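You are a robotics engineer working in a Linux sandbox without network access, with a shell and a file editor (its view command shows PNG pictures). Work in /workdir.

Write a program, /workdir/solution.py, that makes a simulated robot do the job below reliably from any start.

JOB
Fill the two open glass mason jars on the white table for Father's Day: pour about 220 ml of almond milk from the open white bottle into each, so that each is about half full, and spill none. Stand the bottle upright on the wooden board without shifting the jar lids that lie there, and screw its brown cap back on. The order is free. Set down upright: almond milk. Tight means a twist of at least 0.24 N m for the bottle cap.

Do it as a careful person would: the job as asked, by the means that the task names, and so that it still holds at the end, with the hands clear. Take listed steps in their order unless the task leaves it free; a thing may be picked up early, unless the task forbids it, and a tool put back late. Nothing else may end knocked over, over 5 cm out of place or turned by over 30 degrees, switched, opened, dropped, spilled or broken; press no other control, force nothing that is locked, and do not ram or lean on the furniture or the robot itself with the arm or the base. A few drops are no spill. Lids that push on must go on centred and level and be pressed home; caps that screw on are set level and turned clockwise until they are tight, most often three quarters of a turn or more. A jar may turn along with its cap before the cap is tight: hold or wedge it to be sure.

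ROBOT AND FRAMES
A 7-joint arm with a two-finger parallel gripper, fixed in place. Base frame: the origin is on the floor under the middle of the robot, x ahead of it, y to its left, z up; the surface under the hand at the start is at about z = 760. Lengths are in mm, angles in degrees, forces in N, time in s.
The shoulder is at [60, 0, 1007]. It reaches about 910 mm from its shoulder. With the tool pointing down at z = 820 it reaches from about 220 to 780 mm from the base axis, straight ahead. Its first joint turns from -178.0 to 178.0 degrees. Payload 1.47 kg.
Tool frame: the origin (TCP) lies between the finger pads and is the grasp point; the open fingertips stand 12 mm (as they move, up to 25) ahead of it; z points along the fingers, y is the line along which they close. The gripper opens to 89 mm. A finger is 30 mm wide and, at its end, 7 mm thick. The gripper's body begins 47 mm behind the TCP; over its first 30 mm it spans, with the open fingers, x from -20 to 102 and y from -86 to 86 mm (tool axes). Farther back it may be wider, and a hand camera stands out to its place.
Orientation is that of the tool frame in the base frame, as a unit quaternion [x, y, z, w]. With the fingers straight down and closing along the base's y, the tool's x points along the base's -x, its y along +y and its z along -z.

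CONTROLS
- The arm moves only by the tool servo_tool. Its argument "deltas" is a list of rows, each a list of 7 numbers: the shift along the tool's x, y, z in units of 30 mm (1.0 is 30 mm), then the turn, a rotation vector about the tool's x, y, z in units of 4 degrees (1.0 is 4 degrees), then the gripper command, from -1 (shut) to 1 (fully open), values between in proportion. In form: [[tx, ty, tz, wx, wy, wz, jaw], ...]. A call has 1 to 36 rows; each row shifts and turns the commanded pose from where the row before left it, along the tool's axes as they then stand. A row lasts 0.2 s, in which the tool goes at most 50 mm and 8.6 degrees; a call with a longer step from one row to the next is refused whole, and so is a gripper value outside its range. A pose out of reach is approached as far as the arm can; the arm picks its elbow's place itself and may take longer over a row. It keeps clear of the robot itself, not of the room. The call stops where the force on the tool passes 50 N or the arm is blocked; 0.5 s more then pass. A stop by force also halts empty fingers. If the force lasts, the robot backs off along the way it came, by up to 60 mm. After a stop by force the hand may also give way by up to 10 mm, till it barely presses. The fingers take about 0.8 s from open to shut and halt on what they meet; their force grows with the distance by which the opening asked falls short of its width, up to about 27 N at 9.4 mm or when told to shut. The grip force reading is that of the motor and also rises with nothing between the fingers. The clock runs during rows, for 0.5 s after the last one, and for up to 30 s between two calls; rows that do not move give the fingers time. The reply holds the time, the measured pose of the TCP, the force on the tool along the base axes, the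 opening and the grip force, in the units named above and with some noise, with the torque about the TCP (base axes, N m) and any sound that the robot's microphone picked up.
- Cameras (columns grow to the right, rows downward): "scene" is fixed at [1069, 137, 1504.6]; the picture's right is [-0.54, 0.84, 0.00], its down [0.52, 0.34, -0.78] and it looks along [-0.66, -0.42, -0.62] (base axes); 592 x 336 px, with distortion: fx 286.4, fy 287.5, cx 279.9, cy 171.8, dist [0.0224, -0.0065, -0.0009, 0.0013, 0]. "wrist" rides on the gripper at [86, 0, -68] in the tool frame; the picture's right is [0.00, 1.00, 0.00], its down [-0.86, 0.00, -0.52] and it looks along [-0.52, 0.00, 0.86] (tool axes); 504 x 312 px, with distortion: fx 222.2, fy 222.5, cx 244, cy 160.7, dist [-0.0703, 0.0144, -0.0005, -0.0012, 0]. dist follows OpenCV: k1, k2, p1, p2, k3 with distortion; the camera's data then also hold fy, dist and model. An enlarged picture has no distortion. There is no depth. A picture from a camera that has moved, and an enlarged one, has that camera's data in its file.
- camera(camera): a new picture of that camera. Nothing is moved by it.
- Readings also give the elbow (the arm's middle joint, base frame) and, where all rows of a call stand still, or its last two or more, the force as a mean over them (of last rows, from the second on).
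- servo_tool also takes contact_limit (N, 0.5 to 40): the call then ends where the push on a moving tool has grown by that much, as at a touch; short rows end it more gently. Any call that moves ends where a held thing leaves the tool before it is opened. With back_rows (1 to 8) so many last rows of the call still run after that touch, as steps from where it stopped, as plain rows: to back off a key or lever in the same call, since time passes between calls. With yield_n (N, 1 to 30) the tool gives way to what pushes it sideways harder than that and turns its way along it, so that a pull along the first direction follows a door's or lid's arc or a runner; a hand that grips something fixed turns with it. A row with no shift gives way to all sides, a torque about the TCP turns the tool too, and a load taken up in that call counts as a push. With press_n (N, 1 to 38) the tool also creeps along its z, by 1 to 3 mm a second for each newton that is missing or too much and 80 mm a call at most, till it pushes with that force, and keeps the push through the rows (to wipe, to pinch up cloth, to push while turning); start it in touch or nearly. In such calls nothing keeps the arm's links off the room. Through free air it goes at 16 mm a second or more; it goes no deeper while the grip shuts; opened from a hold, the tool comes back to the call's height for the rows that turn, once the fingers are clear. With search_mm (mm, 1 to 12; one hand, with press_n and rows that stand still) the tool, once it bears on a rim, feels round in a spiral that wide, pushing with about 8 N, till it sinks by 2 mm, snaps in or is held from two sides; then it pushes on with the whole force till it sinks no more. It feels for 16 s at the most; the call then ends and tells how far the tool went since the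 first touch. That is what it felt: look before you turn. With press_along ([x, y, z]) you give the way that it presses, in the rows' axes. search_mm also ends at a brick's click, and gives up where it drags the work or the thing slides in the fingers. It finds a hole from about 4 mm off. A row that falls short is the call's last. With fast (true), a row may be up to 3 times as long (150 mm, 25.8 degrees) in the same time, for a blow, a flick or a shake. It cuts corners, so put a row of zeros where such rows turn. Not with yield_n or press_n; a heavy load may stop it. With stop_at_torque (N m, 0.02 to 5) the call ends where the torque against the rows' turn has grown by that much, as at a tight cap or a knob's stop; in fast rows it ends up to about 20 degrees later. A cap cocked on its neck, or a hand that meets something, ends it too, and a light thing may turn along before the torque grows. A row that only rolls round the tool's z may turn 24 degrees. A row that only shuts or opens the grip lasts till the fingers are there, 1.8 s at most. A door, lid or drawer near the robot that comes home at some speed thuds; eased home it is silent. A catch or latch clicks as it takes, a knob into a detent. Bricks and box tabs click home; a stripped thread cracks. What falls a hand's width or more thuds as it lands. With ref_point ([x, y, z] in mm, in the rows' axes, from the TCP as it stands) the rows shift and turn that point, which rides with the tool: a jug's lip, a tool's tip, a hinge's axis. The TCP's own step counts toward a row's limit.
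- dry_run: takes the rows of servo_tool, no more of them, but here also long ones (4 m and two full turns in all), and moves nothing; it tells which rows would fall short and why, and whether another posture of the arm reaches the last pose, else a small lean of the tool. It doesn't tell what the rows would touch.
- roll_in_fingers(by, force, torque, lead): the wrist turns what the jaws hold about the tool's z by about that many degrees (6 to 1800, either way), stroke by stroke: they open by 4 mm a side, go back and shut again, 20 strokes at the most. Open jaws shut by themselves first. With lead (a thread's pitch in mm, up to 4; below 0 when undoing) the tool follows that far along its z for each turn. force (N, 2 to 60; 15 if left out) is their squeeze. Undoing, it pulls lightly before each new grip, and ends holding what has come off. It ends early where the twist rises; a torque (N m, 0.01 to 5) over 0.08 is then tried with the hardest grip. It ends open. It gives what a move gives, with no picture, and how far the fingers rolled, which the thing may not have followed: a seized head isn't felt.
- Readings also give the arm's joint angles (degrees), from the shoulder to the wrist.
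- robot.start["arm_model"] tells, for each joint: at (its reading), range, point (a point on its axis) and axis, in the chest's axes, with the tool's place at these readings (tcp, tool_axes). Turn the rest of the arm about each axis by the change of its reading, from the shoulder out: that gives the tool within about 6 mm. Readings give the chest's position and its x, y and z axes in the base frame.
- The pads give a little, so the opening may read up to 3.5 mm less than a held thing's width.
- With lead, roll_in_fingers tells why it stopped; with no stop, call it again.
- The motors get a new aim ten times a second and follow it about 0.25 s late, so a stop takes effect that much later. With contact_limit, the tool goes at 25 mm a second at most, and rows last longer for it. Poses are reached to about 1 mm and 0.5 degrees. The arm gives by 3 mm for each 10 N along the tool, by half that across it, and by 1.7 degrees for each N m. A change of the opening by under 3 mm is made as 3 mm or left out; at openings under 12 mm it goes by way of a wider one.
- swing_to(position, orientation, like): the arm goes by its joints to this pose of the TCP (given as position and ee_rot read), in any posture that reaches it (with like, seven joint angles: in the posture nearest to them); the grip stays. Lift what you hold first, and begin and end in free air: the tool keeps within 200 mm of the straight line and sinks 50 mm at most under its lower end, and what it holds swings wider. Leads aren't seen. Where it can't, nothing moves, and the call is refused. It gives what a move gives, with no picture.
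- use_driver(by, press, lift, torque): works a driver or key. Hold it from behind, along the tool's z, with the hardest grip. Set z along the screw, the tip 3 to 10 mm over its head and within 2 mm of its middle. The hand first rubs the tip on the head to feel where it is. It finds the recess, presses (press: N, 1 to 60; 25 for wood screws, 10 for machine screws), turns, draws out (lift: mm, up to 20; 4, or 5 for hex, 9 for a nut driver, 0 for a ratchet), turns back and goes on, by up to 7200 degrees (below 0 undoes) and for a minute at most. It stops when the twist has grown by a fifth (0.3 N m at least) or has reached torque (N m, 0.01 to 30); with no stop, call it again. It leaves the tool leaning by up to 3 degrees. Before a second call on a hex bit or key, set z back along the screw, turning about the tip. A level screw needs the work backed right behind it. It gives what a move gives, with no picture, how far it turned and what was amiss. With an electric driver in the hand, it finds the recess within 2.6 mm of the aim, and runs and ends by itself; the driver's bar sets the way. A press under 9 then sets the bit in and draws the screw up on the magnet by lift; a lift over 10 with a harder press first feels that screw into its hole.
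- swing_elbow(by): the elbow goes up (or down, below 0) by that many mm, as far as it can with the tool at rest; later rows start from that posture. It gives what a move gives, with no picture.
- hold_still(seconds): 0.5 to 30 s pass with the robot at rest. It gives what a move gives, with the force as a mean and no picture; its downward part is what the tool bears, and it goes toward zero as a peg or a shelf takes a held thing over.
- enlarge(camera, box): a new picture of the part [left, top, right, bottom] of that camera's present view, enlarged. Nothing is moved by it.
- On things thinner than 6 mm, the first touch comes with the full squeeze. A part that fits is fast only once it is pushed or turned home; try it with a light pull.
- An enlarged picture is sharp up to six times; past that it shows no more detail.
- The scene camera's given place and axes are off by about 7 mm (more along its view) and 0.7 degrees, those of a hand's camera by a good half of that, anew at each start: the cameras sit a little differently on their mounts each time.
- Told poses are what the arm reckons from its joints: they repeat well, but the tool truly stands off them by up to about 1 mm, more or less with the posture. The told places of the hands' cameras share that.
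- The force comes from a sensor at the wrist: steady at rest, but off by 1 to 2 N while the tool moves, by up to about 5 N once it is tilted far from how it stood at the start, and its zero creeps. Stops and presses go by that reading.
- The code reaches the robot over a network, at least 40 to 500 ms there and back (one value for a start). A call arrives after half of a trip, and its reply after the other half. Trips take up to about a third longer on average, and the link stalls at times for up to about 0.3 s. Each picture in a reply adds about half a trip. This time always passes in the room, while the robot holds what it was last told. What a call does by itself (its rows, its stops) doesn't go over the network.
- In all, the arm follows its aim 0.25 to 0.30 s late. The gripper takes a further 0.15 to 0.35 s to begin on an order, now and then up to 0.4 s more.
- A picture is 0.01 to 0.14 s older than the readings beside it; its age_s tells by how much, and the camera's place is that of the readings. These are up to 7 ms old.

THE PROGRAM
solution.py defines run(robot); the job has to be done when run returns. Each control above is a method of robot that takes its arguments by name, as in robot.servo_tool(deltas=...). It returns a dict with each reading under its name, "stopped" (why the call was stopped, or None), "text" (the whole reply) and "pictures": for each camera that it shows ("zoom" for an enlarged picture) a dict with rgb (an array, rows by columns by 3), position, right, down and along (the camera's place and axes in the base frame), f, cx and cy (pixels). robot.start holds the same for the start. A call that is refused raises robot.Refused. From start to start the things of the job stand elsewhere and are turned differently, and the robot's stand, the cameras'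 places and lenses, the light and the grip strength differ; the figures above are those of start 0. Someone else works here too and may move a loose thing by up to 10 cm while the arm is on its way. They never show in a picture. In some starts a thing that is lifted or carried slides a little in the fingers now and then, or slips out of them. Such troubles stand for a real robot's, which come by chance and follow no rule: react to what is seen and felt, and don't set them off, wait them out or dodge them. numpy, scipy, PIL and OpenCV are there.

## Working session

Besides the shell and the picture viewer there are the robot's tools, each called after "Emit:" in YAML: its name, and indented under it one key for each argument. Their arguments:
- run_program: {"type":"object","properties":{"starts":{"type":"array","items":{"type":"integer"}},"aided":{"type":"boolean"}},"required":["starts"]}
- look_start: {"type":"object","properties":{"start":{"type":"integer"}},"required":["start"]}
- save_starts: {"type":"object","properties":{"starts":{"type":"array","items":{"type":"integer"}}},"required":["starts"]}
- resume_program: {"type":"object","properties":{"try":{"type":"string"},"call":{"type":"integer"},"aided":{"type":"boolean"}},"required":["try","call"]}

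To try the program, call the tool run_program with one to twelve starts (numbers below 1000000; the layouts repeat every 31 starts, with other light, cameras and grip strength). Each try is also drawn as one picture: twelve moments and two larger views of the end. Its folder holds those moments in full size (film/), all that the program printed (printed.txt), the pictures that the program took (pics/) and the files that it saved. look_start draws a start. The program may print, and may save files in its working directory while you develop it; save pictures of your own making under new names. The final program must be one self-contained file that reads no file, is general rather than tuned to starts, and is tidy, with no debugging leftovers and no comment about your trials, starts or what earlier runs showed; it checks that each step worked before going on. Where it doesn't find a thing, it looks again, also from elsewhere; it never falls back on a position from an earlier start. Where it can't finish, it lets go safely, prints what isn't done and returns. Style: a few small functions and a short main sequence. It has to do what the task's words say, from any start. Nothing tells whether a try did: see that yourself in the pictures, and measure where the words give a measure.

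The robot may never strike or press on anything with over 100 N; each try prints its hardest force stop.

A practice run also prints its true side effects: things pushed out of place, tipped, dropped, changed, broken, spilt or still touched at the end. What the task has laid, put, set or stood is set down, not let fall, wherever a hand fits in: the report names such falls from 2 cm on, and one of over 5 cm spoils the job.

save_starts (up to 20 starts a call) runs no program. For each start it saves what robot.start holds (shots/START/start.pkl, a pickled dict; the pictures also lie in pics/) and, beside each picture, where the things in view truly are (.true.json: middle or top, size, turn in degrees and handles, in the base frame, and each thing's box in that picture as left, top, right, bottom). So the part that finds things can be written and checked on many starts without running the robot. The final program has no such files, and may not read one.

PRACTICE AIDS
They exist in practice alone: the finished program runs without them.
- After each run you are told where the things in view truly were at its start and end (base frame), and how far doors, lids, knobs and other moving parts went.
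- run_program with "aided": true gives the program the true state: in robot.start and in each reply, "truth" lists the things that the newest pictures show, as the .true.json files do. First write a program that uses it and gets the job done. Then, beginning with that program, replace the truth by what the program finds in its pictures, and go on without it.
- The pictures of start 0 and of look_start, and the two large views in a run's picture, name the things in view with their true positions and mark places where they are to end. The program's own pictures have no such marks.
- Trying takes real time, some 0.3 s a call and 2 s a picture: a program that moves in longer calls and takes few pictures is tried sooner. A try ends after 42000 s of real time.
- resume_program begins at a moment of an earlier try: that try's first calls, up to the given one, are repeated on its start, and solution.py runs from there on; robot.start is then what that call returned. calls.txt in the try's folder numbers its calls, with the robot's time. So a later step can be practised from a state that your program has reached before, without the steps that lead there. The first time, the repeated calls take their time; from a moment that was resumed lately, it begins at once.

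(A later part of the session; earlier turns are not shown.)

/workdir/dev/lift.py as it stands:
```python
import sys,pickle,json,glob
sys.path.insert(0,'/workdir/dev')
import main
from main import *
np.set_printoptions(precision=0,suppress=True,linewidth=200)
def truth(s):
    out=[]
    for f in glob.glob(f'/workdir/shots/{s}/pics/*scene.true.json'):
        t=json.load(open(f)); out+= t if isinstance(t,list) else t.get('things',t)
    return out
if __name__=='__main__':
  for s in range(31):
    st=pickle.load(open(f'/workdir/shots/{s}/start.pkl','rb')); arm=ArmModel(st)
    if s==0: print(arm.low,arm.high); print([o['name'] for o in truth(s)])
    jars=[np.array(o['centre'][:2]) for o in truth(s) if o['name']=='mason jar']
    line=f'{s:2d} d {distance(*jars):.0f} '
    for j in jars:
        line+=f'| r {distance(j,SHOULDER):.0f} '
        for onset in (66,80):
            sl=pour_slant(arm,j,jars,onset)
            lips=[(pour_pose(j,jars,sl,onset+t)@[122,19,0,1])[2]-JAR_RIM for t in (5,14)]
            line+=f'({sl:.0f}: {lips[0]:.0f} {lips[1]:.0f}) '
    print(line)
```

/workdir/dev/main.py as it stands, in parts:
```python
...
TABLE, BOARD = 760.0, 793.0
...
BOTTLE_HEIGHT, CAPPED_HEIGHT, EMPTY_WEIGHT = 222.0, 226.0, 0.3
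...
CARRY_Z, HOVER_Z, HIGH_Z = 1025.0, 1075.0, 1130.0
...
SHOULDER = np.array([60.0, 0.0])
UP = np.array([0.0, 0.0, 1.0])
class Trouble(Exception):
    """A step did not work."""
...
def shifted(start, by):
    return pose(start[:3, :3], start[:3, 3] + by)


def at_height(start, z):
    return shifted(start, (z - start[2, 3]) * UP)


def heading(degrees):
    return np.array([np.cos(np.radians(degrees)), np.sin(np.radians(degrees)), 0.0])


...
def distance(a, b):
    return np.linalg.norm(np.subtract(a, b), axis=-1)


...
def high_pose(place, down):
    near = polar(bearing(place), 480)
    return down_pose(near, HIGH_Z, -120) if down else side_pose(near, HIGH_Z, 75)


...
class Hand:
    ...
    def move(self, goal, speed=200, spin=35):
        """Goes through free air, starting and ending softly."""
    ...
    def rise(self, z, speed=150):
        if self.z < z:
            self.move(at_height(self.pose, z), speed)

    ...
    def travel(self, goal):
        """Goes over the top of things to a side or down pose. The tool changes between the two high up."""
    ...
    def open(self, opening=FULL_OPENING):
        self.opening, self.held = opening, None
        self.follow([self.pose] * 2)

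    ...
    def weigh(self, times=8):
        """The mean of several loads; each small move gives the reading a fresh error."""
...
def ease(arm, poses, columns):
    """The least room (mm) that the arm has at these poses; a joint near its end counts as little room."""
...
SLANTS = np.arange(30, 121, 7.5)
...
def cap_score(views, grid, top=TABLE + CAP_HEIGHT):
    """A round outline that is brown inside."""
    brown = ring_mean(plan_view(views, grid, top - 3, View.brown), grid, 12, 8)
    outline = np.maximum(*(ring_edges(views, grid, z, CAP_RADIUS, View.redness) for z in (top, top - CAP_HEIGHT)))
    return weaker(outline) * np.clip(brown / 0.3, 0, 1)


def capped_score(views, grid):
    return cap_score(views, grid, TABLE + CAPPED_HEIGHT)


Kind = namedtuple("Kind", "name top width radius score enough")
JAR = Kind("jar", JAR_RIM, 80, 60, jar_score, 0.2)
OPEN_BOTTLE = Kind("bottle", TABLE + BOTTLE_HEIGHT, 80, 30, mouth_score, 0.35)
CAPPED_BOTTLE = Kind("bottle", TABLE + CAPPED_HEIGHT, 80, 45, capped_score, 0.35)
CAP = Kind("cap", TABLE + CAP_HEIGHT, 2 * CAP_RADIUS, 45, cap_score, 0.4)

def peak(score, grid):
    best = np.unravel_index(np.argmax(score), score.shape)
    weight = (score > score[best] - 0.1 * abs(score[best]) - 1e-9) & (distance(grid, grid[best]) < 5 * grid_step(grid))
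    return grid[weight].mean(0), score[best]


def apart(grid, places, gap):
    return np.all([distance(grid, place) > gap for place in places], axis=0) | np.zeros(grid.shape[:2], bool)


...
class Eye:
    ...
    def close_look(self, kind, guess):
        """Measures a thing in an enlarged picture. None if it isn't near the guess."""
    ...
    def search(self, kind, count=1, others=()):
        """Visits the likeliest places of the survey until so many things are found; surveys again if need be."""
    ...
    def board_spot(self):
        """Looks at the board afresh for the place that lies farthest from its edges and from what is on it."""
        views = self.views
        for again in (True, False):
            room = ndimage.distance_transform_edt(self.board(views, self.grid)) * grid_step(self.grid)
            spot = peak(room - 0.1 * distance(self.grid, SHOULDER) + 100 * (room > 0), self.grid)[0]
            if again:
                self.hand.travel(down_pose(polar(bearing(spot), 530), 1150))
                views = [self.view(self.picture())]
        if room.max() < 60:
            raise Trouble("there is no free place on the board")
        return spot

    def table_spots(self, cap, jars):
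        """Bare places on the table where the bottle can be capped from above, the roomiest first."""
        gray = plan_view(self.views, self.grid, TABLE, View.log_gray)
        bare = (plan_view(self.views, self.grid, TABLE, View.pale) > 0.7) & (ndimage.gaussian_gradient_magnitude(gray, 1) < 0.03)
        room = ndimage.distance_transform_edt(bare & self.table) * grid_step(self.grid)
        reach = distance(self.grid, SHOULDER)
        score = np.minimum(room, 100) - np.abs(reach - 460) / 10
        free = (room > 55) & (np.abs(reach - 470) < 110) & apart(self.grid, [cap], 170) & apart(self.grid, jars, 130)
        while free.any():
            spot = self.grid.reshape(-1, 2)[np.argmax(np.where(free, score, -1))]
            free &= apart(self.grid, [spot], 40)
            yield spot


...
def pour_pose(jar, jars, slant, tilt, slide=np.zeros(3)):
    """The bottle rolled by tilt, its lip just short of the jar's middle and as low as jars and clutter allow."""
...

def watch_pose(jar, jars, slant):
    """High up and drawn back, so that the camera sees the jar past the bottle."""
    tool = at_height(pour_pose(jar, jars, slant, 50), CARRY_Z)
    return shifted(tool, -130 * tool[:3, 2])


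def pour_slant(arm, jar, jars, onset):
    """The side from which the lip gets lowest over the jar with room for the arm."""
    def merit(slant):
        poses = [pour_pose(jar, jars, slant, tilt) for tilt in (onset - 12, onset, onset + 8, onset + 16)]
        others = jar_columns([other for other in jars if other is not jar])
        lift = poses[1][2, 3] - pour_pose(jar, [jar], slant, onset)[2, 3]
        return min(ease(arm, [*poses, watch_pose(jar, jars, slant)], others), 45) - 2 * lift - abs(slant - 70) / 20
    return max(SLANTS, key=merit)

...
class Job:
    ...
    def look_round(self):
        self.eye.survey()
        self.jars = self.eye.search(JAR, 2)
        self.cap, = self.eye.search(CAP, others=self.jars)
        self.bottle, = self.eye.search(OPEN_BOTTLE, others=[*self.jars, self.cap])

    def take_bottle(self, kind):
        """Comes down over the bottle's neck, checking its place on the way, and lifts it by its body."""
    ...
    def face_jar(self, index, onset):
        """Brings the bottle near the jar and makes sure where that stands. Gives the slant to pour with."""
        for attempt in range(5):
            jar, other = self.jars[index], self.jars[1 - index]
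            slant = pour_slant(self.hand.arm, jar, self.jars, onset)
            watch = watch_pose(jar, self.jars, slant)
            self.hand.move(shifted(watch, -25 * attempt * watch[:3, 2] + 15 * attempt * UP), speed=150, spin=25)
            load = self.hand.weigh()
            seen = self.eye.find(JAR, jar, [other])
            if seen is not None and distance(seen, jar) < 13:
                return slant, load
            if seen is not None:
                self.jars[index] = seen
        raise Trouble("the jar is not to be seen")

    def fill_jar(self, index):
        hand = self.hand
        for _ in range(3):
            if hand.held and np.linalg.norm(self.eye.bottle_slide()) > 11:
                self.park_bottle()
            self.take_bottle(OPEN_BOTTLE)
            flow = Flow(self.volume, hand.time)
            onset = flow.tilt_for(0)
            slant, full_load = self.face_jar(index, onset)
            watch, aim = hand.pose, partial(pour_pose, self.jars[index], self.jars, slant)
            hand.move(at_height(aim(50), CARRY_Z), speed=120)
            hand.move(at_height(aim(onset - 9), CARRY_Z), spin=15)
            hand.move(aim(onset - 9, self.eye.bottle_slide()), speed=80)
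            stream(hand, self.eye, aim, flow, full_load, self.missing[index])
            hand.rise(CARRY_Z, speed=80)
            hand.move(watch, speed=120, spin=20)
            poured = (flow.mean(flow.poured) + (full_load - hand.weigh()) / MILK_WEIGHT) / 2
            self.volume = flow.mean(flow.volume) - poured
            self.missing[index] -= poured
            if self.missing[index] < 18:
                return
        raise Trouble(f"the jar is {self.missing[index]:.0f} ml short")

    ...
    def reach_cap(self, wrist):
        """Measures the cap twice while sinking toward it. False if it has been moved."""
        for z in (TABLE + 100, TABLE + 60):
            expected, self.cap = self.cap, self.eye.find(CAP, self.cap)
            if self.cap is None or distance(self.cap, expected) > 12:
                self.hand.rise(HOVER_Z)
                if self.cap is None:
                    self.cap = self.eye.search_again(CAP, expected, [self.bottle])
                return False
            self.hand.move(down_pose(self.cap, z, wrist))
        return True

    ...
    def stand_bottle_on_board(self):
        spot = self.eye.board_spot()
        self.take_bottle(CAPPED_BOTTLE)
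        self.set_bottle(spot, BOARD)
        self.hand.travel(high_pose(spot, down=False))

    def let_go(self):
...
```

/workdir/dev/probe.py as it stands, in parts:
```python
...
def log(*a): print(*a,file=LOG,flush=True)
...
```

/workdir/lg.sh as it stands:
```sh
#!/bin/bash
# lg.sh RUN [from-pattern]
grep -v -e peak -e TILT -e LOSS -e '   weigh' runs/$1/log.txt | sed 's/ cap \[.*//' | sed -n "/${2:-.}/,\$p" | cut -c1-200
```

```bash
cd /workdir && cp dev/main.py dev/main_v2.py && python3 - <<'E'
s=open('dev/main.py').read()
def rep(a,b):
    global s
    assert s.count(a)==1,(s.count(a),a); s=s.replace(a,b)
rep('''def capped_score(views, grid):
    return cap_score(views, grid, TABLE + CAPPED_HEIGHT)


''','')
rep('''CAPPED_BOTTLE = Kind("bottle", TABLE + CAPPED_HEIGHT, 80, 45, capped_score, 0.35)
''','''CAPPED_BOTTLE, BOTTLE_ON_BOARD = (Kind("bottle", top, 80, 45, partial(cap_score, top=top), 0.35)
                                  for top in (TABLE + CAPPED_HEIGHT, BOARD + CAPPED_HEIGHT))
''')
rep('''        """Looks at the board afresh for the place that lies farthest from its edges and from what is on it."""''',
    '''        """Looks at the board afresh for the nearest place that lies well clear of its edges and of what is on it."""''')
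rep('''peak(room - 0.1 * distance(self.grid, SHOULDER) + 100 * (room > 0), self.grid)[0]''',
    '''best_place(np.minimum(room, 78) - 0.1 * distance(self.grid, SHOULDER), self.grid, room > 0)''')
rep('''            spot = self.grid.reshape(-1, 2)[np.argmax(np.where(free, score, -1))]''','''            spot = best_place(score, self.grid, free)''')
rep('''def apart(grid''','''def best_place(score, grid, allowed):
    return grid.reshape(-1, 2)[np.argmax(np.where(allowed, score, -np.inf))]


def apart(grid''')
rep('''def watch_pose(jar, jars, slant):
    """High up and drawn back, so that the camera sees the jar past the bottle."""
    tool = at_height(pour_pose(jar, jars, slant, 50), CARRY_Z)
    return shifted(tool, -130 * tool[:3, 2])
''','''def ready_pose(jar, slant):
    """The bottle high over the jar, tilted but not yet running."""
    return at_height(pour_pose(jar, [jar], slant, 50), CARRY_Z)


def watch_pose(jar, slant):
    """Drawn back from there, so that the camera sees the jar past the bottle."""
    tool = ready_pose(jar, min(slant, 80))
    return shifted(tool, -130 * tool[:3, 2])
''')
rep('''[*poses, watch_pose(jar, jars, slant)], others), 45) - 2 * lift - abs(slant - 70) / 20
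    return max(SLANTS, key=merit)''','''[*poses, ready_pose(jar, slant)], others), 45) - 2 * lift - abs(slant - 70) / 20
    return max(np.arange(20, 126, 5), key=merit)''')
rep('''self.jars = self.eye.search(JAR, 2)''','''self.jars = sorted(self.eye.search(JAR, 2), key=partial(distance, SHOULDER))''')
rep('''        """Brings the bottle near the jar and makes sure where that stands. Gives the slant to pour with."""
        for attempt in range(5):
            jar, other = self.jars[index], self.jars[1 - index]
            slant = pour_slant(self.hand.arm, jar, self.jars, onset)
            watch = watch_pose(jar, self.jars, slant)
            self.hand.move(shifted(watch, -25 * attempt * watch[:3, 2] + 15 * attempt * UP), speed=150, spin=25)
            load = self.hand.weigh()
''','''        """Weighs the bottle over the jar and makes sure where that stands. Gives the slant to pour with and the load."""
        hand = self.hand
        for attempt in range(5):
            jar, other = self.jars[index], self.jars[1 - index]
            slant = pour_slant(hand.arm, jar, self.jars, onset)
            hand.move(ready_pose(jar, slant), speed=150, spin=25)
            load, watch = hand.weigh(), watch_pose(jar, slant)
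            hand.move(shifted(watch, -25 * attempt * watch[:3, 2] + 15 * attempt * UP), speed=120, spin=25)
''')
rep('''            watch, aim = hand.pose, partial(pour_pose, self.jars[index], self.jars, slant)
            hand.move(at_height(aim(50), CARRY_Z), speed=120)
''','''            ready, aim = ready_pose(self.jars[index], slant), partial(pour_pose, self.jars[index], self.jars, slant)
            hand.move(ready, speed=120, spin=25)
''')
rep('''hand.move(watch, speed=120, spin=20)''','''hand.move(ready, speed=120, spin=20)''')
rep('''        self.hand.travel(high_pose(spot, down=False))
''','''        self.hand.rise(HOVER_Z)
        standing = self.eye.close_look(BOTTLE_ON_BOARD, spot)
        self.hand.travel(high_pose(spot, down=False))
        if standing is None:
            raise Trouble("the bottle is not seen standing on the board")
''')
open('dev/main.py','w').write(s)
E
python3 dev/lift.py; cat dev/b1.py | head -40
```

```text
[-175. -116. -175.   -3. -175.  -95. -175.] [175. 118. 175. 181. 175. 178. 175.]
['original almond milk bottle', 'mason jar', 'mason jar', 'backing board', 'bottle cap']
 0 d 186 | r 615 (70: 35 19) (70: 18 18) | r 610 (70: 35 19) (70: 18 18) 
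 1 d 166 | r 419 (70: 35 19) (70: 18 18) | r 394 (70: 35 19) (70: 18 18) 
 2 d 135 | r 611 (95: 35 19) (95: 18 18) | r 536 (70: 35 19) (70: 18 18) 
 3 d 207 | r 540 (85: 35 19) (80: 18 18) | r 396 (70: 35 19) (70: 18 18) 
 4 d 142 | r 530 (125: 35 19) (125: 18 18) | r 390 (70: 35 19) (70: 18 18) 
 5 d 147 | r 520 (45: 35 19) (45: 18 18) | r 472 (70: 35 19) (70: 18 18) 
 6 d 140 | r 482 (70: 35 19) (70: 18 18) | r 484 (60: 35 19) (60: 18 18) 
 7 d 222 | r 608 (70: 35 19) (70: 18 18) | r 547 (70: 35 19) (70: 18 18) 
 8 d 141 | r 518 (80: 35 19) (80: 18 18) | r 473 (70: 35 19) (70: 18 18) 
 9 d 204 | r 464 (70: 35 19) (70: 18 18) | r 640 (25: 35 19) (25: 18 18) 
10 d 178 | r 628 (70: 35 19) (70: 18 18) | r 625 (70: 35 19) (70: 18 18) 
11 d 141 | r 495 (80: 35 19) (80: 18 18) | r 456 (70: 35 19) (70: 18 18) 
12 d 105 | r 644 (20: 86 51) (20: 39 33) | r 539 (70: 35 19) (70: 18 18) 
13 d 158 | r 656 (80: 35 19) (80: 18 18) | r 583 (70: 35 19) (70: 18 18) 
14 d 186 | r 544 (70: 35 19) (70: 18 18) | r 501 (70: 35 19) (70: 18 18) 
15 d 182 | r 543 (75: 35 19) (75: 18 18) | r 458 (70: 35 19) (70: 18 18) 
16 d 154 | r 534 (90: 35 19) (90: 18 18) | r 442 (70: 35 19) (70: 18 18) 
17 d 192 | r 647 (80: 35 19) (80: 18 18) | r 530 (70: 35 19) (70: 18 18) 
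18 d 125 | r 598 (115: 35 19) (110: 18 18) | r 501 (70: 35 19) (70: 18 18) 
19 d 264 | r 642 (70: 35 19) (70: 18 18) | r 540 (70: 35 19) (70: 18 18) 
20 d 149 | r 473 (70: 35 19) (70: 18 18) | r 475 (65: 35 19) (65: 18 18) 
21 d 245 | r 554 (70: 35 19) (70: 18 18) | r 469 (70: 35 19) (70: 18 18) 
22 d 247 | r 599 (70: 35 19) (70: 18 18) | r 625 (65: 35 19) (70: 18 18) 
23 d 151 | r 415 (70: 35 19) (70: 18 18) | r 487 (45: 35 19) (45: 18 18) 
24 d 134 | r 670 (50: 35 19) (45: 18 18) | r 644 (70: 35 19) (70: 18 18) 
25 d 155 | r 492 (70: 35 19) (70: 18 18) | r 452 (70: 35 19) (70: 18 18) 
26 d 247 | r 572 (65: 35 19) (70: 18 18) | r 552 (70: 35 19) (70: 18 18) 
27 d 149 | r 481 (45: 35 19) (50: 18 18) | r 426 (70: 35 19) (70: 18 18) 
28 d 117 | r 560 (110: 35 19) (105: 18 18) | r 487 (70: 35 19) (70: 18 18) 
29 d 116 | r 557 (80: 35 19) (75: 18 18) | r 538 (60: 35 19) (55: 18 18) 
30 d 212 | r 529 (70: 35 19) (70: 18 18) | r 630 (45: 35 19) (50: 18 18) 
import pickle,numpy as np
np.set_printoptions(precision=2,suppress=True,linewidth=200)
for s in (6,2,7,8,9):
    T0,D=pickle.load(open(f'runs/022_start{s}/bias.pkl','rb'))
    R=np.array([d[2][:3,:3] for d in D]); F=np.array([d[4] for d in D]); t=np.array([d[1] for d in D]); R0=T0[:3,:3]
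    print(s,'Fz',F[:,2].reshape(-1,3).mean(1))
    for name,A in (('b',R-R0),('b+creepT',np.concatenate([R-R0,R*t[:,None,None]/100],2)),('b+creepB',np.concatenate([R-R0,np.eye(3)*t[:,None,None]/100],2))):
        x=np.linalg.lstsq(A.reshape(-1,A.shape[2]),F.ravel(),rcond=None)[0]; r=F-A@x
        print('  ',name,x,'rms',r.std(0),'grp',r.reshape(-1,3,3).mean(1).std(0), 'within',F.reshape(-1,3,3).std(1,ddof=1).mean(0))
    if s==6:
        for k in range(0,len(D),3): print(D[k][0],F[k:k+3].mean(0),R[k].T@F[k:k+3].mean(0),R[k][2])
```

```bash
cd /workdir && python3 - <<'E'
s=open('dev/main.py').read()
a='''        return min(ease(arm, [*poses, ready_pose(jar, slant)], others), 45) - 2 * lift - abs(slant - 70) / 20
'''
b='''        room = ease(arm, [*poses, ready_pose(jar, slant), watch_pose(jar, slant)], others)
        return min(room, 45) - 2 * lift - abs(slant - 70) / 20
'''
assert a in s; open('dev/main.py','w').write(s.replace(a,b))
E
python3 dev/lift.py | grep -e '^ 4' -e '^ 9' -e '^12' -e '^18' -e '^28' -e '^13' -e '^17'; cat > dev/inject.py <<'E'

# ---- wrong beliefs, no pouring
rng=np.random.default_rng()
def off(p,name):
    d=heading(rng.uniform(0,360))[:2]*rng.uniform(60,100); log('INJECT',name,p,d); return p+d
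_lr=Job.look_round
def lr(job):
    _lr(job); job.bottle=off(job.bottle,'bottle'); job.cap=off(job.cap,'cap')
Job.look_round=lr
def fj(job,i):
    job.take_bottle(OPEN_BOTTLE); job.jars[i]=off(job.jars[i],'jar'); job.face_jar(i,(66,80)[i])
Job.fill_jar=fj
_pb=Job.park_bottle
def pb(job): _pb(job); job.bottle=off(job.bottle,'parked')
Job.park_bottle=pb
_sc=Job.screw_cap
def sc(job): _sc(job); job.bottle=off(job.bottle,'capped')
Job.screw_cap=sc
E
cat dev/main.py dev/probe.py dev/inject.py > solution.py
```

```text
 4 d 142 | r 530 (125: 35 19) (125: 18 18) | r 390 (70: 35 19) (70: 18 18) 
 9 d 204 | r 464 (70: 35 19) (70: 18 18) | r 640 (25: 35 19) (25: 18 18) 
12 d 105 | r 644 (20: 86 51) (20: 39 33) | r 539 (70: 35 19) (70: 18 18) 
13 d 158 | r 656 (80: 35 19) (80: 18 18) | r 583 (70: 35 19) (70: 18 18) 
17 d 192 | r 647 (80: 35 19) (80: 18 18) | r 530 (70: 35 19) (70: 18 18) 
18 d 125 | r 598 (115: 35 19) (110: 18 18) | r 501 (70: 35 19) (70: 18 18) 
28 d 117 | r 560 (110: 35 19) (105: 18 18) | r 487 (70: 35 19) (70: 18 18) 
```

Emit:
run_program:
  starts: [4,15,17,18,23]
  aided: true

```text
start 4: the program ran to its end; ended at 306 s after 231 calls; force stops 0; side effects: none; picture: runs/028_start4/film.png
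truly, at the start (base frame, mm): original almond milk bottle middle [493.0, -108.0, 871.0], turned 8.0 degrees; mason jar middle [589.0, 24.0, 821.0], turned 124.0 degrees; mason jar middle [448.0, 41.0, 821.0], turned 91.0 degrees; backing board top [590.0, 440.0, 793.0], turned -90.0 degrees
truly, at the end (base frame, mm): original almond milk bottle middle [324.0, 376.0, 871.0], turned 85.0 degrees; mason jar middle [589.0, 24.0, 821.0], turned 124.0 degrees; mason jar middle [448.0, 41.0, 821.0], turned 91.0 degrees; backing board top [590.0, 440.0, 793.0], turned -90.0 degrees; screw band middle [550.0, 325.0, 801.0], turned -29.0 degrees; drilled jar lid middle [550.0, 325.0, 796.0], turned -29.0 degrees; pine backing board middle [591.0, 390.0, 776.0], turned -90.0 degrees; screw band middle [653.0, 233.0, 801.0], turned -15.0 degrees; pilot-holed jar lid middle [653.0, 233.0, 796.0], turned -15.0 degrees
truly, parts that move: drill chuck turns from 0 (shut) to 360 (open) degrees: -0 at the start, -0 to -0 on the way, -0 at the end; drill speed switch slides from 0 (shut) to 9 (open) mm: 0 at the start, 0 to 0 on the way, 0 at the end; clippers handle turns from 0 (shut) to 20 (open) degrees: 20 at the start, 20 to 20 on the way, 20 at the end; kitchen scale tare button slides from 0 (shut) to 2 (open) mm: -0 at the start, -0 to -0 on the way, -0 at the end
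Stopped because the jar is not to be seen. Not done: filling the first jar, filling the second jar, setting the bottle down, putting the cap on, screwing the cap tight, standing the bottle on the board.

start 15: the program ran to its end; ended at 68 s after 54 calls; force stops 0; side effects: none; picture: runs/028_start15/film.png
truly, at the start (base frame, mm): original almond milk bottle middle [111.0, -623.0, 871.0], turned 26.0 degrees; mason jar middle [231.0, -515.0, 821.0], turned 163.0 degrees; mason jar middle [335.0, -366.0, 821.0], turned 21.0 degrees; backing board top [728.0, -177.0, 793.0], turned -135.0 degrees
truly, at the end (base frame, mm): original almond milk bottle middle [111.0, -623.0, 871.0], turned 26.0 degrees; mason jar middle [231.0, -515.0, 821.0], turned 163.0 degrees; mason jar middle [335.0, -366.0, 821.0], turned 21.0 degrees; backing board top [728.0, -177.0, 793.0], turned -135.0 degrees; bottle cap middle [85.0, -438.0, 768.0], turned -135.0 degrees; kitchen scale tare button middle [173.0, -837.0, 779.0], slid to -0.0 (shut 0.0, open 2.0); centre punch middle [332.0, -682.0, 765.0], turned -60.0 degrees
truly, parts that move: drill chuck turns from 0 (shut) to 360 (open) degrees: -0 at the start, -0 to -0 on the way, -0 at the end; clippers handle turns from 0 (shut) to 20 (open) degrees: 20 at the start, 20 to 20 on the way, 20 at the end; kitchen scale tare button slides from 0 (shut) to 2 (open) mm: -0 at the start, -0 to -0 on the way, -0 at the end
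Stopped because there is no room for the hand at the bottle. Not done: filling the first jar, filling the second jar, setting the bottle down, putting the cap on, screwing the cap tight, standing the bottle on the board.

start 17: the program ran to its end; ended at 380 s after 230 calls; force stops 0; side effects: none; picture: runs/028_start17/film.png
truly, at the start (base frame, mm): original almond milk bottle middle [56.0, -699.0, 871.0], turned 145.0 degrees; mason jar middle [209.0, -630.0, 821.0], turned 79.0 degrees; mason jar middle [310.0, -467.0, 821.0], turned -126.0 degrees; backing board top [693.0, -212.0, 793.0], turned -135.0 degrees; bottle cap middle [50.0, -474.0, 768.0], turned -135.0 degrees
truly, at the end (base frame, mm): original almond milk bottle middle [519.0, 28.0, 871.0], turned -75.0 degrees; mason jar middle [209.0, -630.0, 821.0], turned 79.0 degrees; mason jar middle [310.0, -467.0, 821.0], turned -126.0 degrees; backing board top [693.0, -212.0, 793.0], turned -135.0 degrees; pine backing board middle [658.0, -248.0, 776.0], turned -135.0 degrees; chalk marker middle [822.0, 0.0, 768.0], turned -131.0 degrees; marker cap middle [861.0, -33.0, 768.0], turned -131.0 degrees
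truly, parts that move: drill chuck turns from 0 (shut) to 360 (open) degrees: -0 at the start, -0 to -0 on the way, -0 at the end; clippers handle turns from 0 (shut) to 20 (open) degrees: 20 at the start, 20 to 20 on the way, 20 at the end; kitchen scale tare button slides from 0 (shut) to 2 (open) mm: -0 at the start, -0 to -0 on the way, -0 at the end
Stopped because the jar is not to be seen. Not done: filling the first jar, filling the second jar, setting the bottle down, putting the cap on, screwing the cap tight, standing the bottle on the board.

start 18: the program ran to its end; ended at 1897 s after 1328 calls; force stops 0; side effects: milk tipped; milk is still touched; picture: runs/028_start18/film.png
truly, at the start (base frame, mm): original almond milk bottle middle [47.0, -706.0, 871.0], turned -134.0 degrees; mason jar middle [244.0, -569.0, 821.0], turned 72.0 degrees; mason jar middle [281.0, -450.0, 821.0], turned -38.0 degrees; backing board top [693.0, -212.0, 793.0], turned -135.0 degrees
truly, at the end (base frame, mm): original almond milk bottle middle [248.0, -318.0, 1086.0], turned -141.0 degrees; mason jar middle [244.0, -569.0, 821.0], turned 72.0 degrees; mason jar middle [281.0, -450.0, 821.0], turned -38.0 degrees; backing board top [693.0, -212.0, 793.0], turned -135.0 degrees; bottle cap middle [50.0, -474.0, 768.0], turned -135.0 degrees; screw band middle [583.0, -265.0, 801.0], turned -74.0 degrees; drilled jar lid middle [583.0, -265.0, 796.0], turned -74.0 degrees
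truly, parts that move: drill chuck turns from 0 (shut) to 360 (open) degrees: -0 at the start, -0 to -0 on the way, -0 at the end; clippers handle turns from 0 (shut) to 20 (open) degrees: 20 at the start, 20 to 20 on the way, 20 at the end; kitchen scale tare button slides from 0 (shut) to 2 (open) mm: -0 at the start, -0 to -0 on the way, -0 at the end; drill speed switch slides from 0 (shut) to 9 (open) mm: 0 at the start, 0 to 0 on the way, 0 at the end
Stopped because the jar is not to be seen. Not done: filling the second jar, setting the bottle down, putting the cap on, screwing the cap tight, standing the bottle on the board.
FAILED RecursionError('maximum recursion depth exceeded')

start 23: the program ran to its end; ended at 576 s after 383 calls; force stops 0; side effects: none; picture: runs/028_start23/film.png
truly, at the start (base frame, mm): original almond milk bottle middle [539.0, -407.0, 871.0], turned -124.0 degrees; mason jar middle [431.0, -185.0, 821.0], turned -10.0 degrees; mason jar middle [540.0, -81.0, 821.0], turned -95.0 degrees; backing board top [590.0, 340.0, 793.0], turned -90.0 degrees
truly, at the end (base frame, mm): original almond milk bottle middle [576.0, 335.0, 904.0], turned -125.0 degrees; mason jar middle [431.0, -185.0, 821.0], turned -10.0 degrees; mason jar middle [540.0, -81.0, 821.0], turned -95.0 degrees; bottle cap middle [576.0, 335.0, 1010.0], turned -85.0 degrees; screw band middle [550.0, 225.0, 801.0], turned -29.0 degrees; drilled jar lid middle [550.0, 225.0, 796.0], turned -29.0 degrees; pine backing board middle [591.0, 290.0, 776.0], turned -90.0 degrees; screw band middle [653.0, 133.0, 801.0], turned -15.0 degrees; pilot-holed jar lid middle [653.0, 133.0, 796.0], turned -15.0 degrees
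truly, parts that move: drill chuck turns from 0 (shut) to 360 (open) degrees: -0 at the start, -0 to -0 on the way, -0 at the end; drill speed switch slides from 0 (shut) to 9 (open) mm: 0 at the start, 0 to 0 on the way, 0 at the end; clippers handle turns from 0 (shut) to 20 (open) degrees: 20 at the start, 20 to 20 on the way, 20 at the end; drill trigger slides from 0 (shut) to 7 (open) mm: -0 at the start, -0 to -0 on the way, -0 at the end; kitchen scale tare button slides from 0 (shut) to 2 (open) mm: -0 at the start, -0 to -0 on the way, -0 at the end
Taking it again: the bottle slipped out of the fingers.
```

```bash
cd /workdir && for s in 4 17 18; do echo "=========== $s"; grep -v -e weigh -e '^  File' -e '^    [a-z^~]' runs/028_start$s/log.txt | sed 's/ cap \[.*//' | sed -n '/INJECT/,$p' | cut -c1-150 | head -48; done
```

```text
=========== 4
INJECT bottle [ 491.4 -108.2] [-25.3  72.4]
INJECT
     peak 0.5 [451.  -44.3] 0.0
   look bottle 982.0 [466.1 -35.8] -> None from [ 467.1  -82.4 1037.6]
     peak 0.5 [483.6 -39.3] 0.0
   look bottle 982.0 [466.1 -35.8] -> None from [ 426.4  -32.3 1090.2]
     peak 1.5 [ 490.3 -106.8] 0.38
     peak 0.5 [ 490.7 -107.1] 0.68
   look bottle 982.0 [ 490.3 -106.8] -> [ 490.7 -107.1] from [ 426.4  -32.3 1090.2]
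     peak 0.5 [ 491.7 -106.4] 0.66
   look bottle 982.0 [ 490.7 -107.1] -> [ 491.7 -106.4] from [ 491.5 -153.3 1037.5]
     peak 0.5 [ 491.7 -106.2] 0.61
   look bottle 982.0 [ 491.7 -106.4] -> [ 491.7 -106.2] from [ 490.9 -108.2  966.2]
== take_bottle None 157.8 real 146 cpu 12 [ 491.2 -109.5 1025.1] w 80.0 bottle [ 491.7 -106.2]
   T tle 491 -107 1036 y10 t0 | jar 589 24 821 y124 t0 | jar 448 41 821 y91 t0 | cap 320 -200 768 y-90 t0
   inhand [10.9 -0.1  2.5] 0 0.0
INJECT jar [445.4  40.8] [ 88.1 -38. ]
   slant 70
     peak 0.5 [545.  -10.7] 0.01
   look jar 882.0 [533.5   2.8] -> None from [ 384.8  -81.7 1024.6]
     peak 1.5 [432.5 -29.2] 0.17
     peak 0.5 [433.9 -19.3] 0.16
   look jar 882.0 [432.5 -29.2] -> None from [ 384.8  -81.7 1024.6]
   slant 70
     peak 0.5 [545.  -10.7] 0.0
   look jar 882.0 [533.5   2.8] -> None from [ 375.4 -106.2 1039.7]
     peak 1.5 [436.3 -27.7] 0.18
     peak 0.5 [435.8 -26.5] 0.16
   look jar 882.0 [436.3 -27.7] -> None from [ 375.4 -106.2 1039.7]
   slant 70
     peak 0.5 [544.  -11.7] -0.0
   look jar 882.0 [533.5   2.8] -> None from [ 367.6 -128.8 1054.9]
     peak 1.5 [535.3 -40.4] 0.21
     peak 0.5 [535.3 -40.8] 0.18
   look jar 882.0 [535.3 -40.4] -> None from [ 367.6 -128.8 1054.9]
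   slant 70
     peak 0.5 [520.3  14.6] 0.0
   look jar 882.0 [533.5   2.8] -> None from [ 360.6 -153.1 1069.3]
     peak 1.5 [536.  -43.4] 0.24
     peak 0.5 [536.2 -43.3] 0.19
   look jar 882.0 [536.  -43.4] -> None from [ 360.6 -153.1 1069.3]
   slant 70
     peak 0.5 [517.5  10.8] 0.0
   look jar 882.0 [533.5   2.8] -> None from [ 351.5 -176.4 1086. ]
     peak 1.5 [535.6 -45.9] 0.21
     peak 0.5 [535.5 -46.6] 0.17
   look jar 882.0 [535.6 -45.9] -> None from [ 351.5 -176.4 1086. ]
Traceback (most recent call last):
=========== 17
INJECT bottle [  55.4 -697.9] [-15.   84.7]
INJECT
     peak 0.5 [  45.2 -597.2] 0.0
   look bottle 982.0 [  40.4 -613.2] -> None from [  -3.7 -594.2 1036.1]
     peak 0.5 [  47.8 -621.1] 0.0
   look bottle 982.0 [  40.4 -613.2] -> None from [  41.1 -569.1 1089.3]
     peak 1.5 [  54.2 -698.5] 0.71
     peak 0.5 [  55.2 -698. ] 0.76
   look bottle 982.0 [  54.2 -698.5] -> [  55.2 -698. ] from [  41.1 -569.1 1089.3]
     peak 0.5 [  57.9 -699.6] 0.61
   look bottle 982.0 [  55.2 -698. ] -> [  57.9 -699.6] from [  16.2 -674.5 1036.3]
     peak 0.5 [  58.1 -699.3] 0.63
   look bottle 982.0 [  57.9 -699.6] -> [  58.1 -699.3] from [  56.5 -698.1  967.6]
== take_bottle None 181.0 real 156 cpu 13 [  55.9 -698.5 1024.6] w 80.0 bottle [  58.1 -699.3]
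   T tle 58 -700 1035 y146 t0 | jar 209 -630 821 y79 t0 | jar 310 -467 821 y-126 t0 | cap 50 -474 768 y-135 t0
   inhand [10.4  0.1  2.6] 0 0.5
INJECT jar [ 308.4 -465.9] [  5.8 -98.1]
   slant 65
     peak 0.5 [ 319.7 -547. ] -0.0
   look jar 882.0 [ 314.2 -564. ] -> None from [ 184.6 -449.7 1025. ]
     peak 1.5 [ 306.2 -471.1] 0.23
     peak 0.5 [ 294.9 -470.7] 0.18
   look jar 882.0 [ 306.2 -471.1] -> None from [ 184.6 -449.7 1025. ]
   slant 65
     peak 0.5 [ 327.2 -552. ] 0.0
   look jar 882.0 [ 314.2 -564. ] -> None from [ 159.8 -450.2 1039.8]
     peak 1.5 [ 244.1 -480.2] 0.26
     peak 0.5 [ 249.  -479.3] 0.17
   look jar 882.0 [ 244.1 -480.2] -> None from [ 159.8 -450.2 1039.8]
   slant 65
     peak 0.5 [ 329.7 -555. ] 0.0
   look jar 882.0 [ 314.2 -564. ] -> None from [ 134.8 -449.5 1054.6]
     peak 1.5 [ 240.9 -479.8] 0.29
     peak 0.5 [ 241.2 -479.3] 0.2
   look jar 882.0 [ 240.9 -479.8] -> None from [ 134.8 -449.5 1054.6]
   slant 65
     peak 0.5 [ 326.3 -551.5] 0.01
   look jar 882.0 [ 314.2 -564. ] -> None from [ 111.2 -449.8 1069.8]
     peak 1.5 [ 238.1 -478.7] 0.26
     peak 0.5 [ 238.1 -478.9] 0.17
   look jar 882.0 [ 238.1 -478.7] -> None from [ 111.2 -449.8 1069.8]
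   slant 65
     peak 0.5 [ 323.4 -548.8] 0.01
   look jar 882.0 [ 314.2 -564. ] -> None from [  85.8 -450.1 1085.7]
     peak 1.5 [ 274.1 -477.8] 0.24
     peak 0.5 [ 289.8 -471.1] 0.15
   look jar 882.0 [ 274.1 -477.8] -> None from [  85.8 -450.1 1085.7]
Traceback (most recent call last):
=========== 18
INJECT bottle [  46.  -701.1] [ 80.  -41.7]
INJECT
     peak 0.5 [ 108.7 -743.2] 0.01
   look bottle 982.0 [ 126.  -742.8] -> None from [  89.1 -712.7 1036.8]
     peak 0.5 [ 143.2 -738. ] 0.01
   look bottle 982.0 [ 126.  -742.8] -> None from [ 110.6 -568.2 1090.6]
     peak 1.5 [  48.3 -701.3] 0.3
     peak 0.5 [  49.  -699.6] 0.12
   look bottle 982.0 [  48.3 -701.3] -> None from [ 110.6 -568.2 1090.6]
     peak 2.5 [  46.7 -700.2] 0.56
     peak 0.5 [  46.1 -700.7] 0.46
   look bottle 982.0 [  46.7 -700.2] -> [  46.1 -700.7] from [  49.2 -569.5 1089.7]
     peak 0.5 [  49.  -706.2] 0.69
   look bottle 982.0 [  46.1 -700.7] -> [  49.  -706.2] from [   9.4 -671.7 1037.3]
     peak 0.5 [  48.8 -705.7] 0.66
   look bottle 982.0 [  49.  -706.2] -> [  48.8 -705.7] from [  48.7 -704.8  967.4]
== take_bottle None 223.0 real 195 cpu 16 [  46.8 -703.8 1026. ] w 79.9 bottle [  48.8 -705.7]
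   T tle 50 -706 1036 y-133 t0 | jar 244 -569 821 y72 t0 | jar 281 -450 821 y-38 t0
   inhand [10.  -0.3  3.9] 0 0.0
INJECT jar [ 277.8 -447.5] [17.8 75.6]
   slant 70
     peak 0.5 [ 298.5 -386.2] 0.06
   look jar 882.0 [ 295.6 -371.9] -> None from [ 144.1 -291.2 1025.3]
     peak 1.5 [ 301.4 -385.3] 0.07
     peak 0.5 [ 298.5 -385.9] 0.06
   look jar 882.0 [ 301.4 -385.3] -> None from [ 144.1 -291.2 1025.3]
   slant 70
     peak 0.5 [ 304.  -381.9] 0.06
   look jar 882.0 [ 295.6 -371.9] -> None from [ 120.5 -297.1 1040. ]
     peak 1.5 [ 288.1 -447.9] 0.09
     peak 0.5 [ 282.3 -445.2] 0.12
   look jar 882.0 [ 288.1 -447.9] -> None from [ 120.5 -297.1 1040. ]
   slant 70
     peak 0.5 [ 294.  -389.1] 0.05
   look jar 882.0 [ 295.6 -371.9] -> None from [  95.6 -301.1 1054.6]
     peak 1.5 [ 284.6 -446.7] 0.18
     peak 0.5 [ 285.1 -448. ] 0.22
   look jar 882.0 [ 284.6 -446.7] -> [ 285.1 -448. ] from [  95.6 -301.1 1054.6]
   slant 70
     peak 0.5 [ 285.7 -449.2] 0.5
   look jar 882.0 [ 285.1 -448. ] -> [ 285.7 -449.2] from [  67.3 -360.7 1068.3]
== face_jar  334.5 real 342 cpu 19 [  67.3 -360.7 1068.3] w 79.9 bottle [  48.8 -705.7]
   T tle 72 -368 1075 y-91 t50 | jar 244 -569 821 y72 t0 | jar 281 -450 821 y-38 t0 | cap 50 -474 768 y-135 t0
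   inhand [10.3 -0.1  3.9] 50 49.8
INJECT jar [ 241.4 -565.5] [87.3 30. ]
   slant 20
     peak 0.5 [ 337.8 -547.8] 0.15
   look jar 882.0 [ 328.8 -535.5] -> None from [ 310.8 -365.5 1025.2]
```

```bash
cd /workdir && ./lg.sh 028_start23 INJECT | grep -v -e '^  File' -e '^    [a-z^~]' | cut -c1-140; tail -22 runs/028_start23/log.txt | grep peak
```

```text
INJECT bottle [ 536.5 -406.2] [-1.  69.2]
INJECT
   look bottle 982.0 [ 535.5 -337. ] -> None from [ 499.3 -366.8 1036.7]
   look bottle 982.0 [ 535.5 -337. ] -> None from [ 502.8 -314.  1090.1]
   look bottle 982.0 [ 535.3 -406.9] -> [ 536.8 -406.2] from [ 502.8 -314.  1090.1]
   look bottle 982.0 [ 536.8 -406.2] -> [ 540.5 -404.6] from [ 494.6 -428.2 1037. ]
   look bottle 982.0 [ 540.5 -404.6] -> [ 540.  -405.5] from [ 539.  -404.9  967.3]
   stop 143.0 [536.8, -406.5, 989.0] [0.7, -0.1, -0.3] [-0.1, -0.11, 0.04] 37.6 row 11: the held thing left the tool; t []
   look bottle 982.0 [ 540.  -405.5] -> [ 543.  -399.4] from [ 497.3 -425.8 1036.4]
   look bottle 982.0 [ 543.  -399.4] -> [ 542.2 -400.1] from [ 541.5 -400.5  966.8]
== take_bottle None 180.1 real 171 cpu 13 [ 538.4 -402.4 1023.3] w 80.4 bottle [ 542.2 -400.1]
   T tle 542 -401 1034 y-123 t0 | jar 431 -185 821 y-10 t0 | jar 540 -81 821 y-95 t0 | cap 320 -300 768 y-90 t0
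   inhand [10.7  0.4  3.8] 0 0.1
INJECT jar [ 427.  -185.5] [69.7 50.3]
   slant 75
   look jar 882.0 [ 496.7 -135.2] -> None from [ 332.1 -186.  1025. ]
   look jar 882.0 [ 430.2 -180. ] -> [ 430.3 -180.7] from [ 332.1 -186.  1025. ]
   slant 70
   look jar 882.0 [ 430.3 -180.7] -> [ 431.9 -181. ] from [ 241.3 -208.7 1039.5]
== face_jar  227.8 real 231 cpu 14 [ 241.3 -208.7 1039.5] w 80.4 bottle [ 542.2 -400.1]
   T tle 246 -209 1043 y-120 t50 | jar 431 -185 821 y-10 t0 | jar 540 -81 821 y-95 t0 | cap 320 -300 768 y-90 t0
   inhand [ 4.9 -0.4  3.2] 50 49.6
INJECT jar [535.5 -82.1] [78.6 35.9]
   slant 40
   look jar 882.0 [614.1 -46.1] -> None from [ 443.   -29.4 1024.7]
   look jar 882.0 [540.4 -76.4] -> [540.6 -76.8] from [ 443.   -29.4 1024.7]
   slant 50
   look jar 882.0 [540.6 -76.8] -> [542.  -76.7] from [ 350.9  -93.7 1040.3]
== face_jar  276.3 real 297 cpu 16 [ 350.9  -93.7 1040.3] w 79.6 bottle [ 542.2 -400.1]
   T tle 355 -93 1042 y-127 t50 | jar 431 -185 821 y-10 t0 | jar 540 -81 821 y-95 t0
   inhand [2.8 0.1 3.5] 50 49.8
   stop 296.1 [329.8, 374.9, 869.9] [0.0, 0.2, -5.8] [-0.01, -0.01, 0.04] 78.8 row 20: the force on the tool changed b []
== set_bottle None 303.2 real 333 cpu 17 [ 371.5  359.8 1045.4] w 88.8 bottle [326.7 374.8]
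   T tle 325 377 871 y-5 t0 | jar 431 -185 821 y-10 t0 | jar 540 -81 821 y-95 t0
INJECT parked [326.7 374.8] [76.5 -3.1]
   look cap 777.0 [ 247.7 -247.1] -> None from [ 247.8 -247.2 1074.2]
   look cap 777.0 [ 317.7 -300.5] -> [ 317.6 -298.1] from [ 247.8 -247.2 1074.2]
   look cap 777.0 [ 317.6 -298.1] -> [ 321.6 -301.6] from [ 317.9 -297.9 1074.6]
   look cap 777.0 [ 321.6 -301.6] -> [ 321.2 -301.6] from [ 321.6 -300.9  860.1]
== take_cap None 352.2 real 388 cpu 18 [ 322.4 -302.7 1076.2] w 44.9 bottle [403.2 371.6]
   T tle 325 377 871 y-5 t0 | jar 431 -185 821 y-10 t0 | jar 540 -81 821 y-95 t0 | cap 322 -303 1060 y-90 t0
   inhand [ 0.4 -0.2 16.2] 0 0.1
   look bottle 982.0 [403.2 371.6] -> None from [ 381.5  360.4 1078.7]
   look bottle 982.0 [464.2 279.6] -> None from [ 381.5  360.4 1078.7]
   look bottle 982.0 [403.2 371.6] -> None from [ 425.4  383.  1075.4]
   look bottle 982.0 [326.9 375.6] -> [326.7 375.3] from [ 425.4  383.  1075.4]
   look bottle 982.0 [326.7 375.3] -> [326.7 378. ] from [ 301.9  377.8 1074.6]
   look bottle 982.0 [326.7 375.3] -> [325.1 375.7] from [ 352.3  373.  1075.7]
== measure_bottle None 378.1 real 432 cpu 19 [ 352.3  373.  1075.7] w 44.4 bottle [325.9 376.9]
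   T tle 325 377 871 y-5 t0 | jar 431 -185 821 y-10 t0 | jar 540 -81 821 y-95 t0 | cap 352 373 1065 y-107 t0
   inhand [ 0.3 -0.  10.7] 0 0.1
   stop 386.8 [329.5, 379.6, 1001.4] [-0.2, 0.2, 0.4] [-0.06, 0.01, 0.0] 44.4 row 22: the force on the tool changed b []
   stop 398.6 [325.8, 376.2, 990.5] [0.0, -0.6, -0.2] [-0.08, -0.05, 0.0] 44.4 row 6: the force on the tool changed by []
== seat_cap None 400.4 real 466 cpu 19 [325.6 376.4 990.6] w 61.9 bottle [325.9 376.9]
   T tle 326 376 871 y-5 t0 | jar 431 -185 821 y-10 t0 | jar 540 -81 821 y-95 t0 | cap 326 376 980 y-67 t0
   press 14 413.2 [325.7 377.  995.1] [-0.2, -2.1, 14.1] [-0.22, -0.06, 0.0] 44.4
   roll (315,) {'spin': 50, 'press_n': 14, 'stop_at_torque': 0.34} 420.3 [324.5 377.2 991.9] [-1.7, -1.8, 13.2] [-0.03, 0.22, 0.15] 44.4
== run_cap_down None 423.4 real 510 cpu 19 [324.5 377.  991.9] w 62.4 bottle [325.9 376.9]
   T tle 325 377 871 y-70 t0 | jar 431 -185 821 y-10 t0 | jar 540 -81 821 y-95 t0 | cap 325 377 977 y-21 t0
   look bottle 986.0 [325.9 376.9] -> [325.6 378.7] from [ 305.5  362.7 1075.5]
   look bottle 986.0 [325.9 376.9] -> [324.1 374.6] from [ 346.7  391.7 1075.2]
== measure_bottle None 438.3 real 527 cpu 19 [ 346.7  391.7 1075.2] w 88.8 bottle [324.8 376.7]
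   T tle 325 377 871 y-70 t0 | jar 431 -185 821 y-10 t0 | jar 540 -81 821 y-95 t0 | cap 325 377 977 y-21 t0
   stop 446.9 [325.7, 376.0, 1010.3] [-0.4, -0.2, 0.4] [0.02, -0.03, 0.0] 25.6 row 15: the force on the tool changed b []
   press 38 458.1 [ 326.2  376.9 1009.4] [-1.7, -1.0, 37.8] [-0.15, 0.08, -0.02] 24.4
   stop 460.5 [326.6, 377.1, 1010.5] [-1.0, -0.8, 3.3] [-0.13, 0.02, 0.03] 22.3 row 5: the torque grew by the amount as []
   roll (40,) {'spin': 12, 'press_n': 38, 'stop_at_torque': 0.34} 460.5 [ 326.6  377.1 1010.5] [-1.0, -0.8, 3.3] [-0.13, 0.02, 0.03] 22.3
== tighten_cap True 464.2 real 563 cpu 19 [ 326.2  377.9 1039.4] w 26.4 bottle [324.8 376.7]
   T tle 325 377 871 y-69 t0 | jar 431 -185 821 y-10 t0 | jar 540 -81 821 y-95 t0 | cap 325 377 977 y-29 t0
INJECT capped [324.8 376.7] [ 91.7 -35.1]
   board spot [574.2 334.8]
   look bottle 986.0 [416.6 341.6] -> None from [ 448.4  308.2 1041. ]
   look bottle 986.0 [416.6 341.6] -> None from [ 387.6  314.4 1089.4]
   look bottle 986.0 [325.9 382.9] -> [325.9 373.7] from [ 387.6  314.4 1089.4]
   look bottle 986.0 [325.9 373.7] -> [322.8 376. ] from [ 369.8  357.  1041.2]
   look bottle 986.0 [322.8 376. ] -> [323.  376.2] from [324.1 375.7 972.1]
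== take_bottle None 549.8 real 656 cpu 21 [ 323.5  375.4 1024.6] w 78.5 bottle [323.  376.2]
   T tle 323 376 1035 y-65 t0 | jar 540 -81 821 y-95 t0 | cap 323 376 1140 y-25 t0
   inhand [10.4  0.4  0.7] 0 0.0
   stop 563.5 [575.8, 333.4, 894.3] [0.0, -0.2, -4.8] [0.05, 0.07, -0.01] 78.5 row 27: the force on the tool changed b []
== set_bottle None 570.4 real 681 cpu 21 [ 583.6  288.9 1044.9] w 88.8 bottle [574.2 334.8]
   T tle 576 335 904 y-125 t0 | jar 431 -185 821 y-10 t0 | jar 540 -81 821 y-95 t0 | cap 576 335 1010 y-85 t0
   look bottle 1019.0 [574.2 334.8] -> [573.9 336.2] from [ 583.7  289.  1075.1]
END tle 576 335 904 y-125 t0 | jar 431 -185 821 y-10 t0 | cap 576 335 1010 y-85 t0
     peak 0.5 [411.5 324.9] 0.0
     peak 0.5 [404.6 353.4] 0.09
     peak 1.5 [325.9 382.9] 0.96
     peak 0.5 [325.9 373.7] 0.82
     peak 0.5 [322.8 376. ] 0.7
     peak 0.5 [323.  376.2] 0.59
     peak 0.5 [573.9 336.2] 0.82
```

```bash
cd /workdir && grep -v -e weigh -e '^  File' -e '^    [a-z^~]' -e peak runs/028_start18/log.txt | sed -n '/INJECT jar \[ 241/,$p' | cut -c1-170 | head -40; grep -n -A12 'Traceback' runs/028_start18/log.txt | tail -16 | cut -c1-120; grep -e INJECT runs/028_start15/log.txt
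```

```text
INJECT jar [ 241.4 -565.5] [87.3 30. ]
   slant 20
   look jar 882.0 [ 328.8 -535.5] -> None from [ 310.8 -365.5 1025.2]
   look jar 882.0 [ 328.8 -540.3] -> None from [ 310.8 -365.5 1025.2]
   slant 20
   look jar 882.0 [ 328.8 -535.5] -> None from [ 292.5 -347.9 1040. ]
   look jar 882.0 [ 322.3 -537.5] -> None from [ 292.5 -347.9 1040. ]
   slant 20
   look jar 882.0 [ 328.8 -535.5] -> None from [ 274.7 -330.7 1056.1]
   look jar 882.0 [ 320.8 -537.3] -> None from [ 274.7 -330.7 1056.1]
   slant 20
   look jar 882.0 [ 328.8 -535.5] -> None from [ 255.3 -314.5 1069.6]
   look jar 882.0 [ 324.1 -549. ] -> None from [ 255.3 -314.5 1069.6]
   slant 20
   look jar 882.0 [ 328.8 -535.5] -> None from [ 251.2 -310.7 1079.4]
   look jar 882.0 [ 317.3 -538.2] -> None from [ 251.2 -310.7 1079.4]
Traceback (most recent call last):
<run_path>.Trouble: the jar is not to be seen

== take_bottle None 476.4 real 519 cpu 24 [ 251.2 -310.7 1079.4] w 79.9 bottle [  48.8 -705.7] cap [  -4.  -546.3] jars [ 285.1 -448.   328.8 -535.5] 
   T tle 248 -319 1086 y-141 t50 | jar 244 -569 821 y72 t0 | jar 281 -450 821 y-38 t0 | cap 50 -474 768 y-135 t0
   inhand [10.6  0.3  3.4] 50 49.9
Traceback (most recent call last):
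<run_path>.Trouble: the jar is not to be seen

During handling of the above exception, another exception occurred:

Traceback (most recent call last):
135-                                      ~~~~~~~~~~~~^^^
136-  File "solution.py", line 1109, in fj
--
147:Traceback (most recent call last):
148-  File "solution.py", line 1090, in run
149-    try: _run(robot)
150-         ~~~~^^^^^^^
151-  File "solution.py", line 1029, in run
152-    job.let_go()
153-    ~~~~~~~~~~^^
154-  File "solution.py", line 999, in let_go
155-    self.park_bottle()
156-    ~~~~~~~~~~~~~~~~^^
157-  File "solution.py", line 1112, in pb
158-    def pb(job): _pb(job); job.bottle=off(job.bottle,'parked')
159-                 ~~~^^^^^
INJECT bottle [ 111.  -621.2] [78.1 48.6]
INJECT cap [  84.6 -437.4] [-63.7 -42. ]
```

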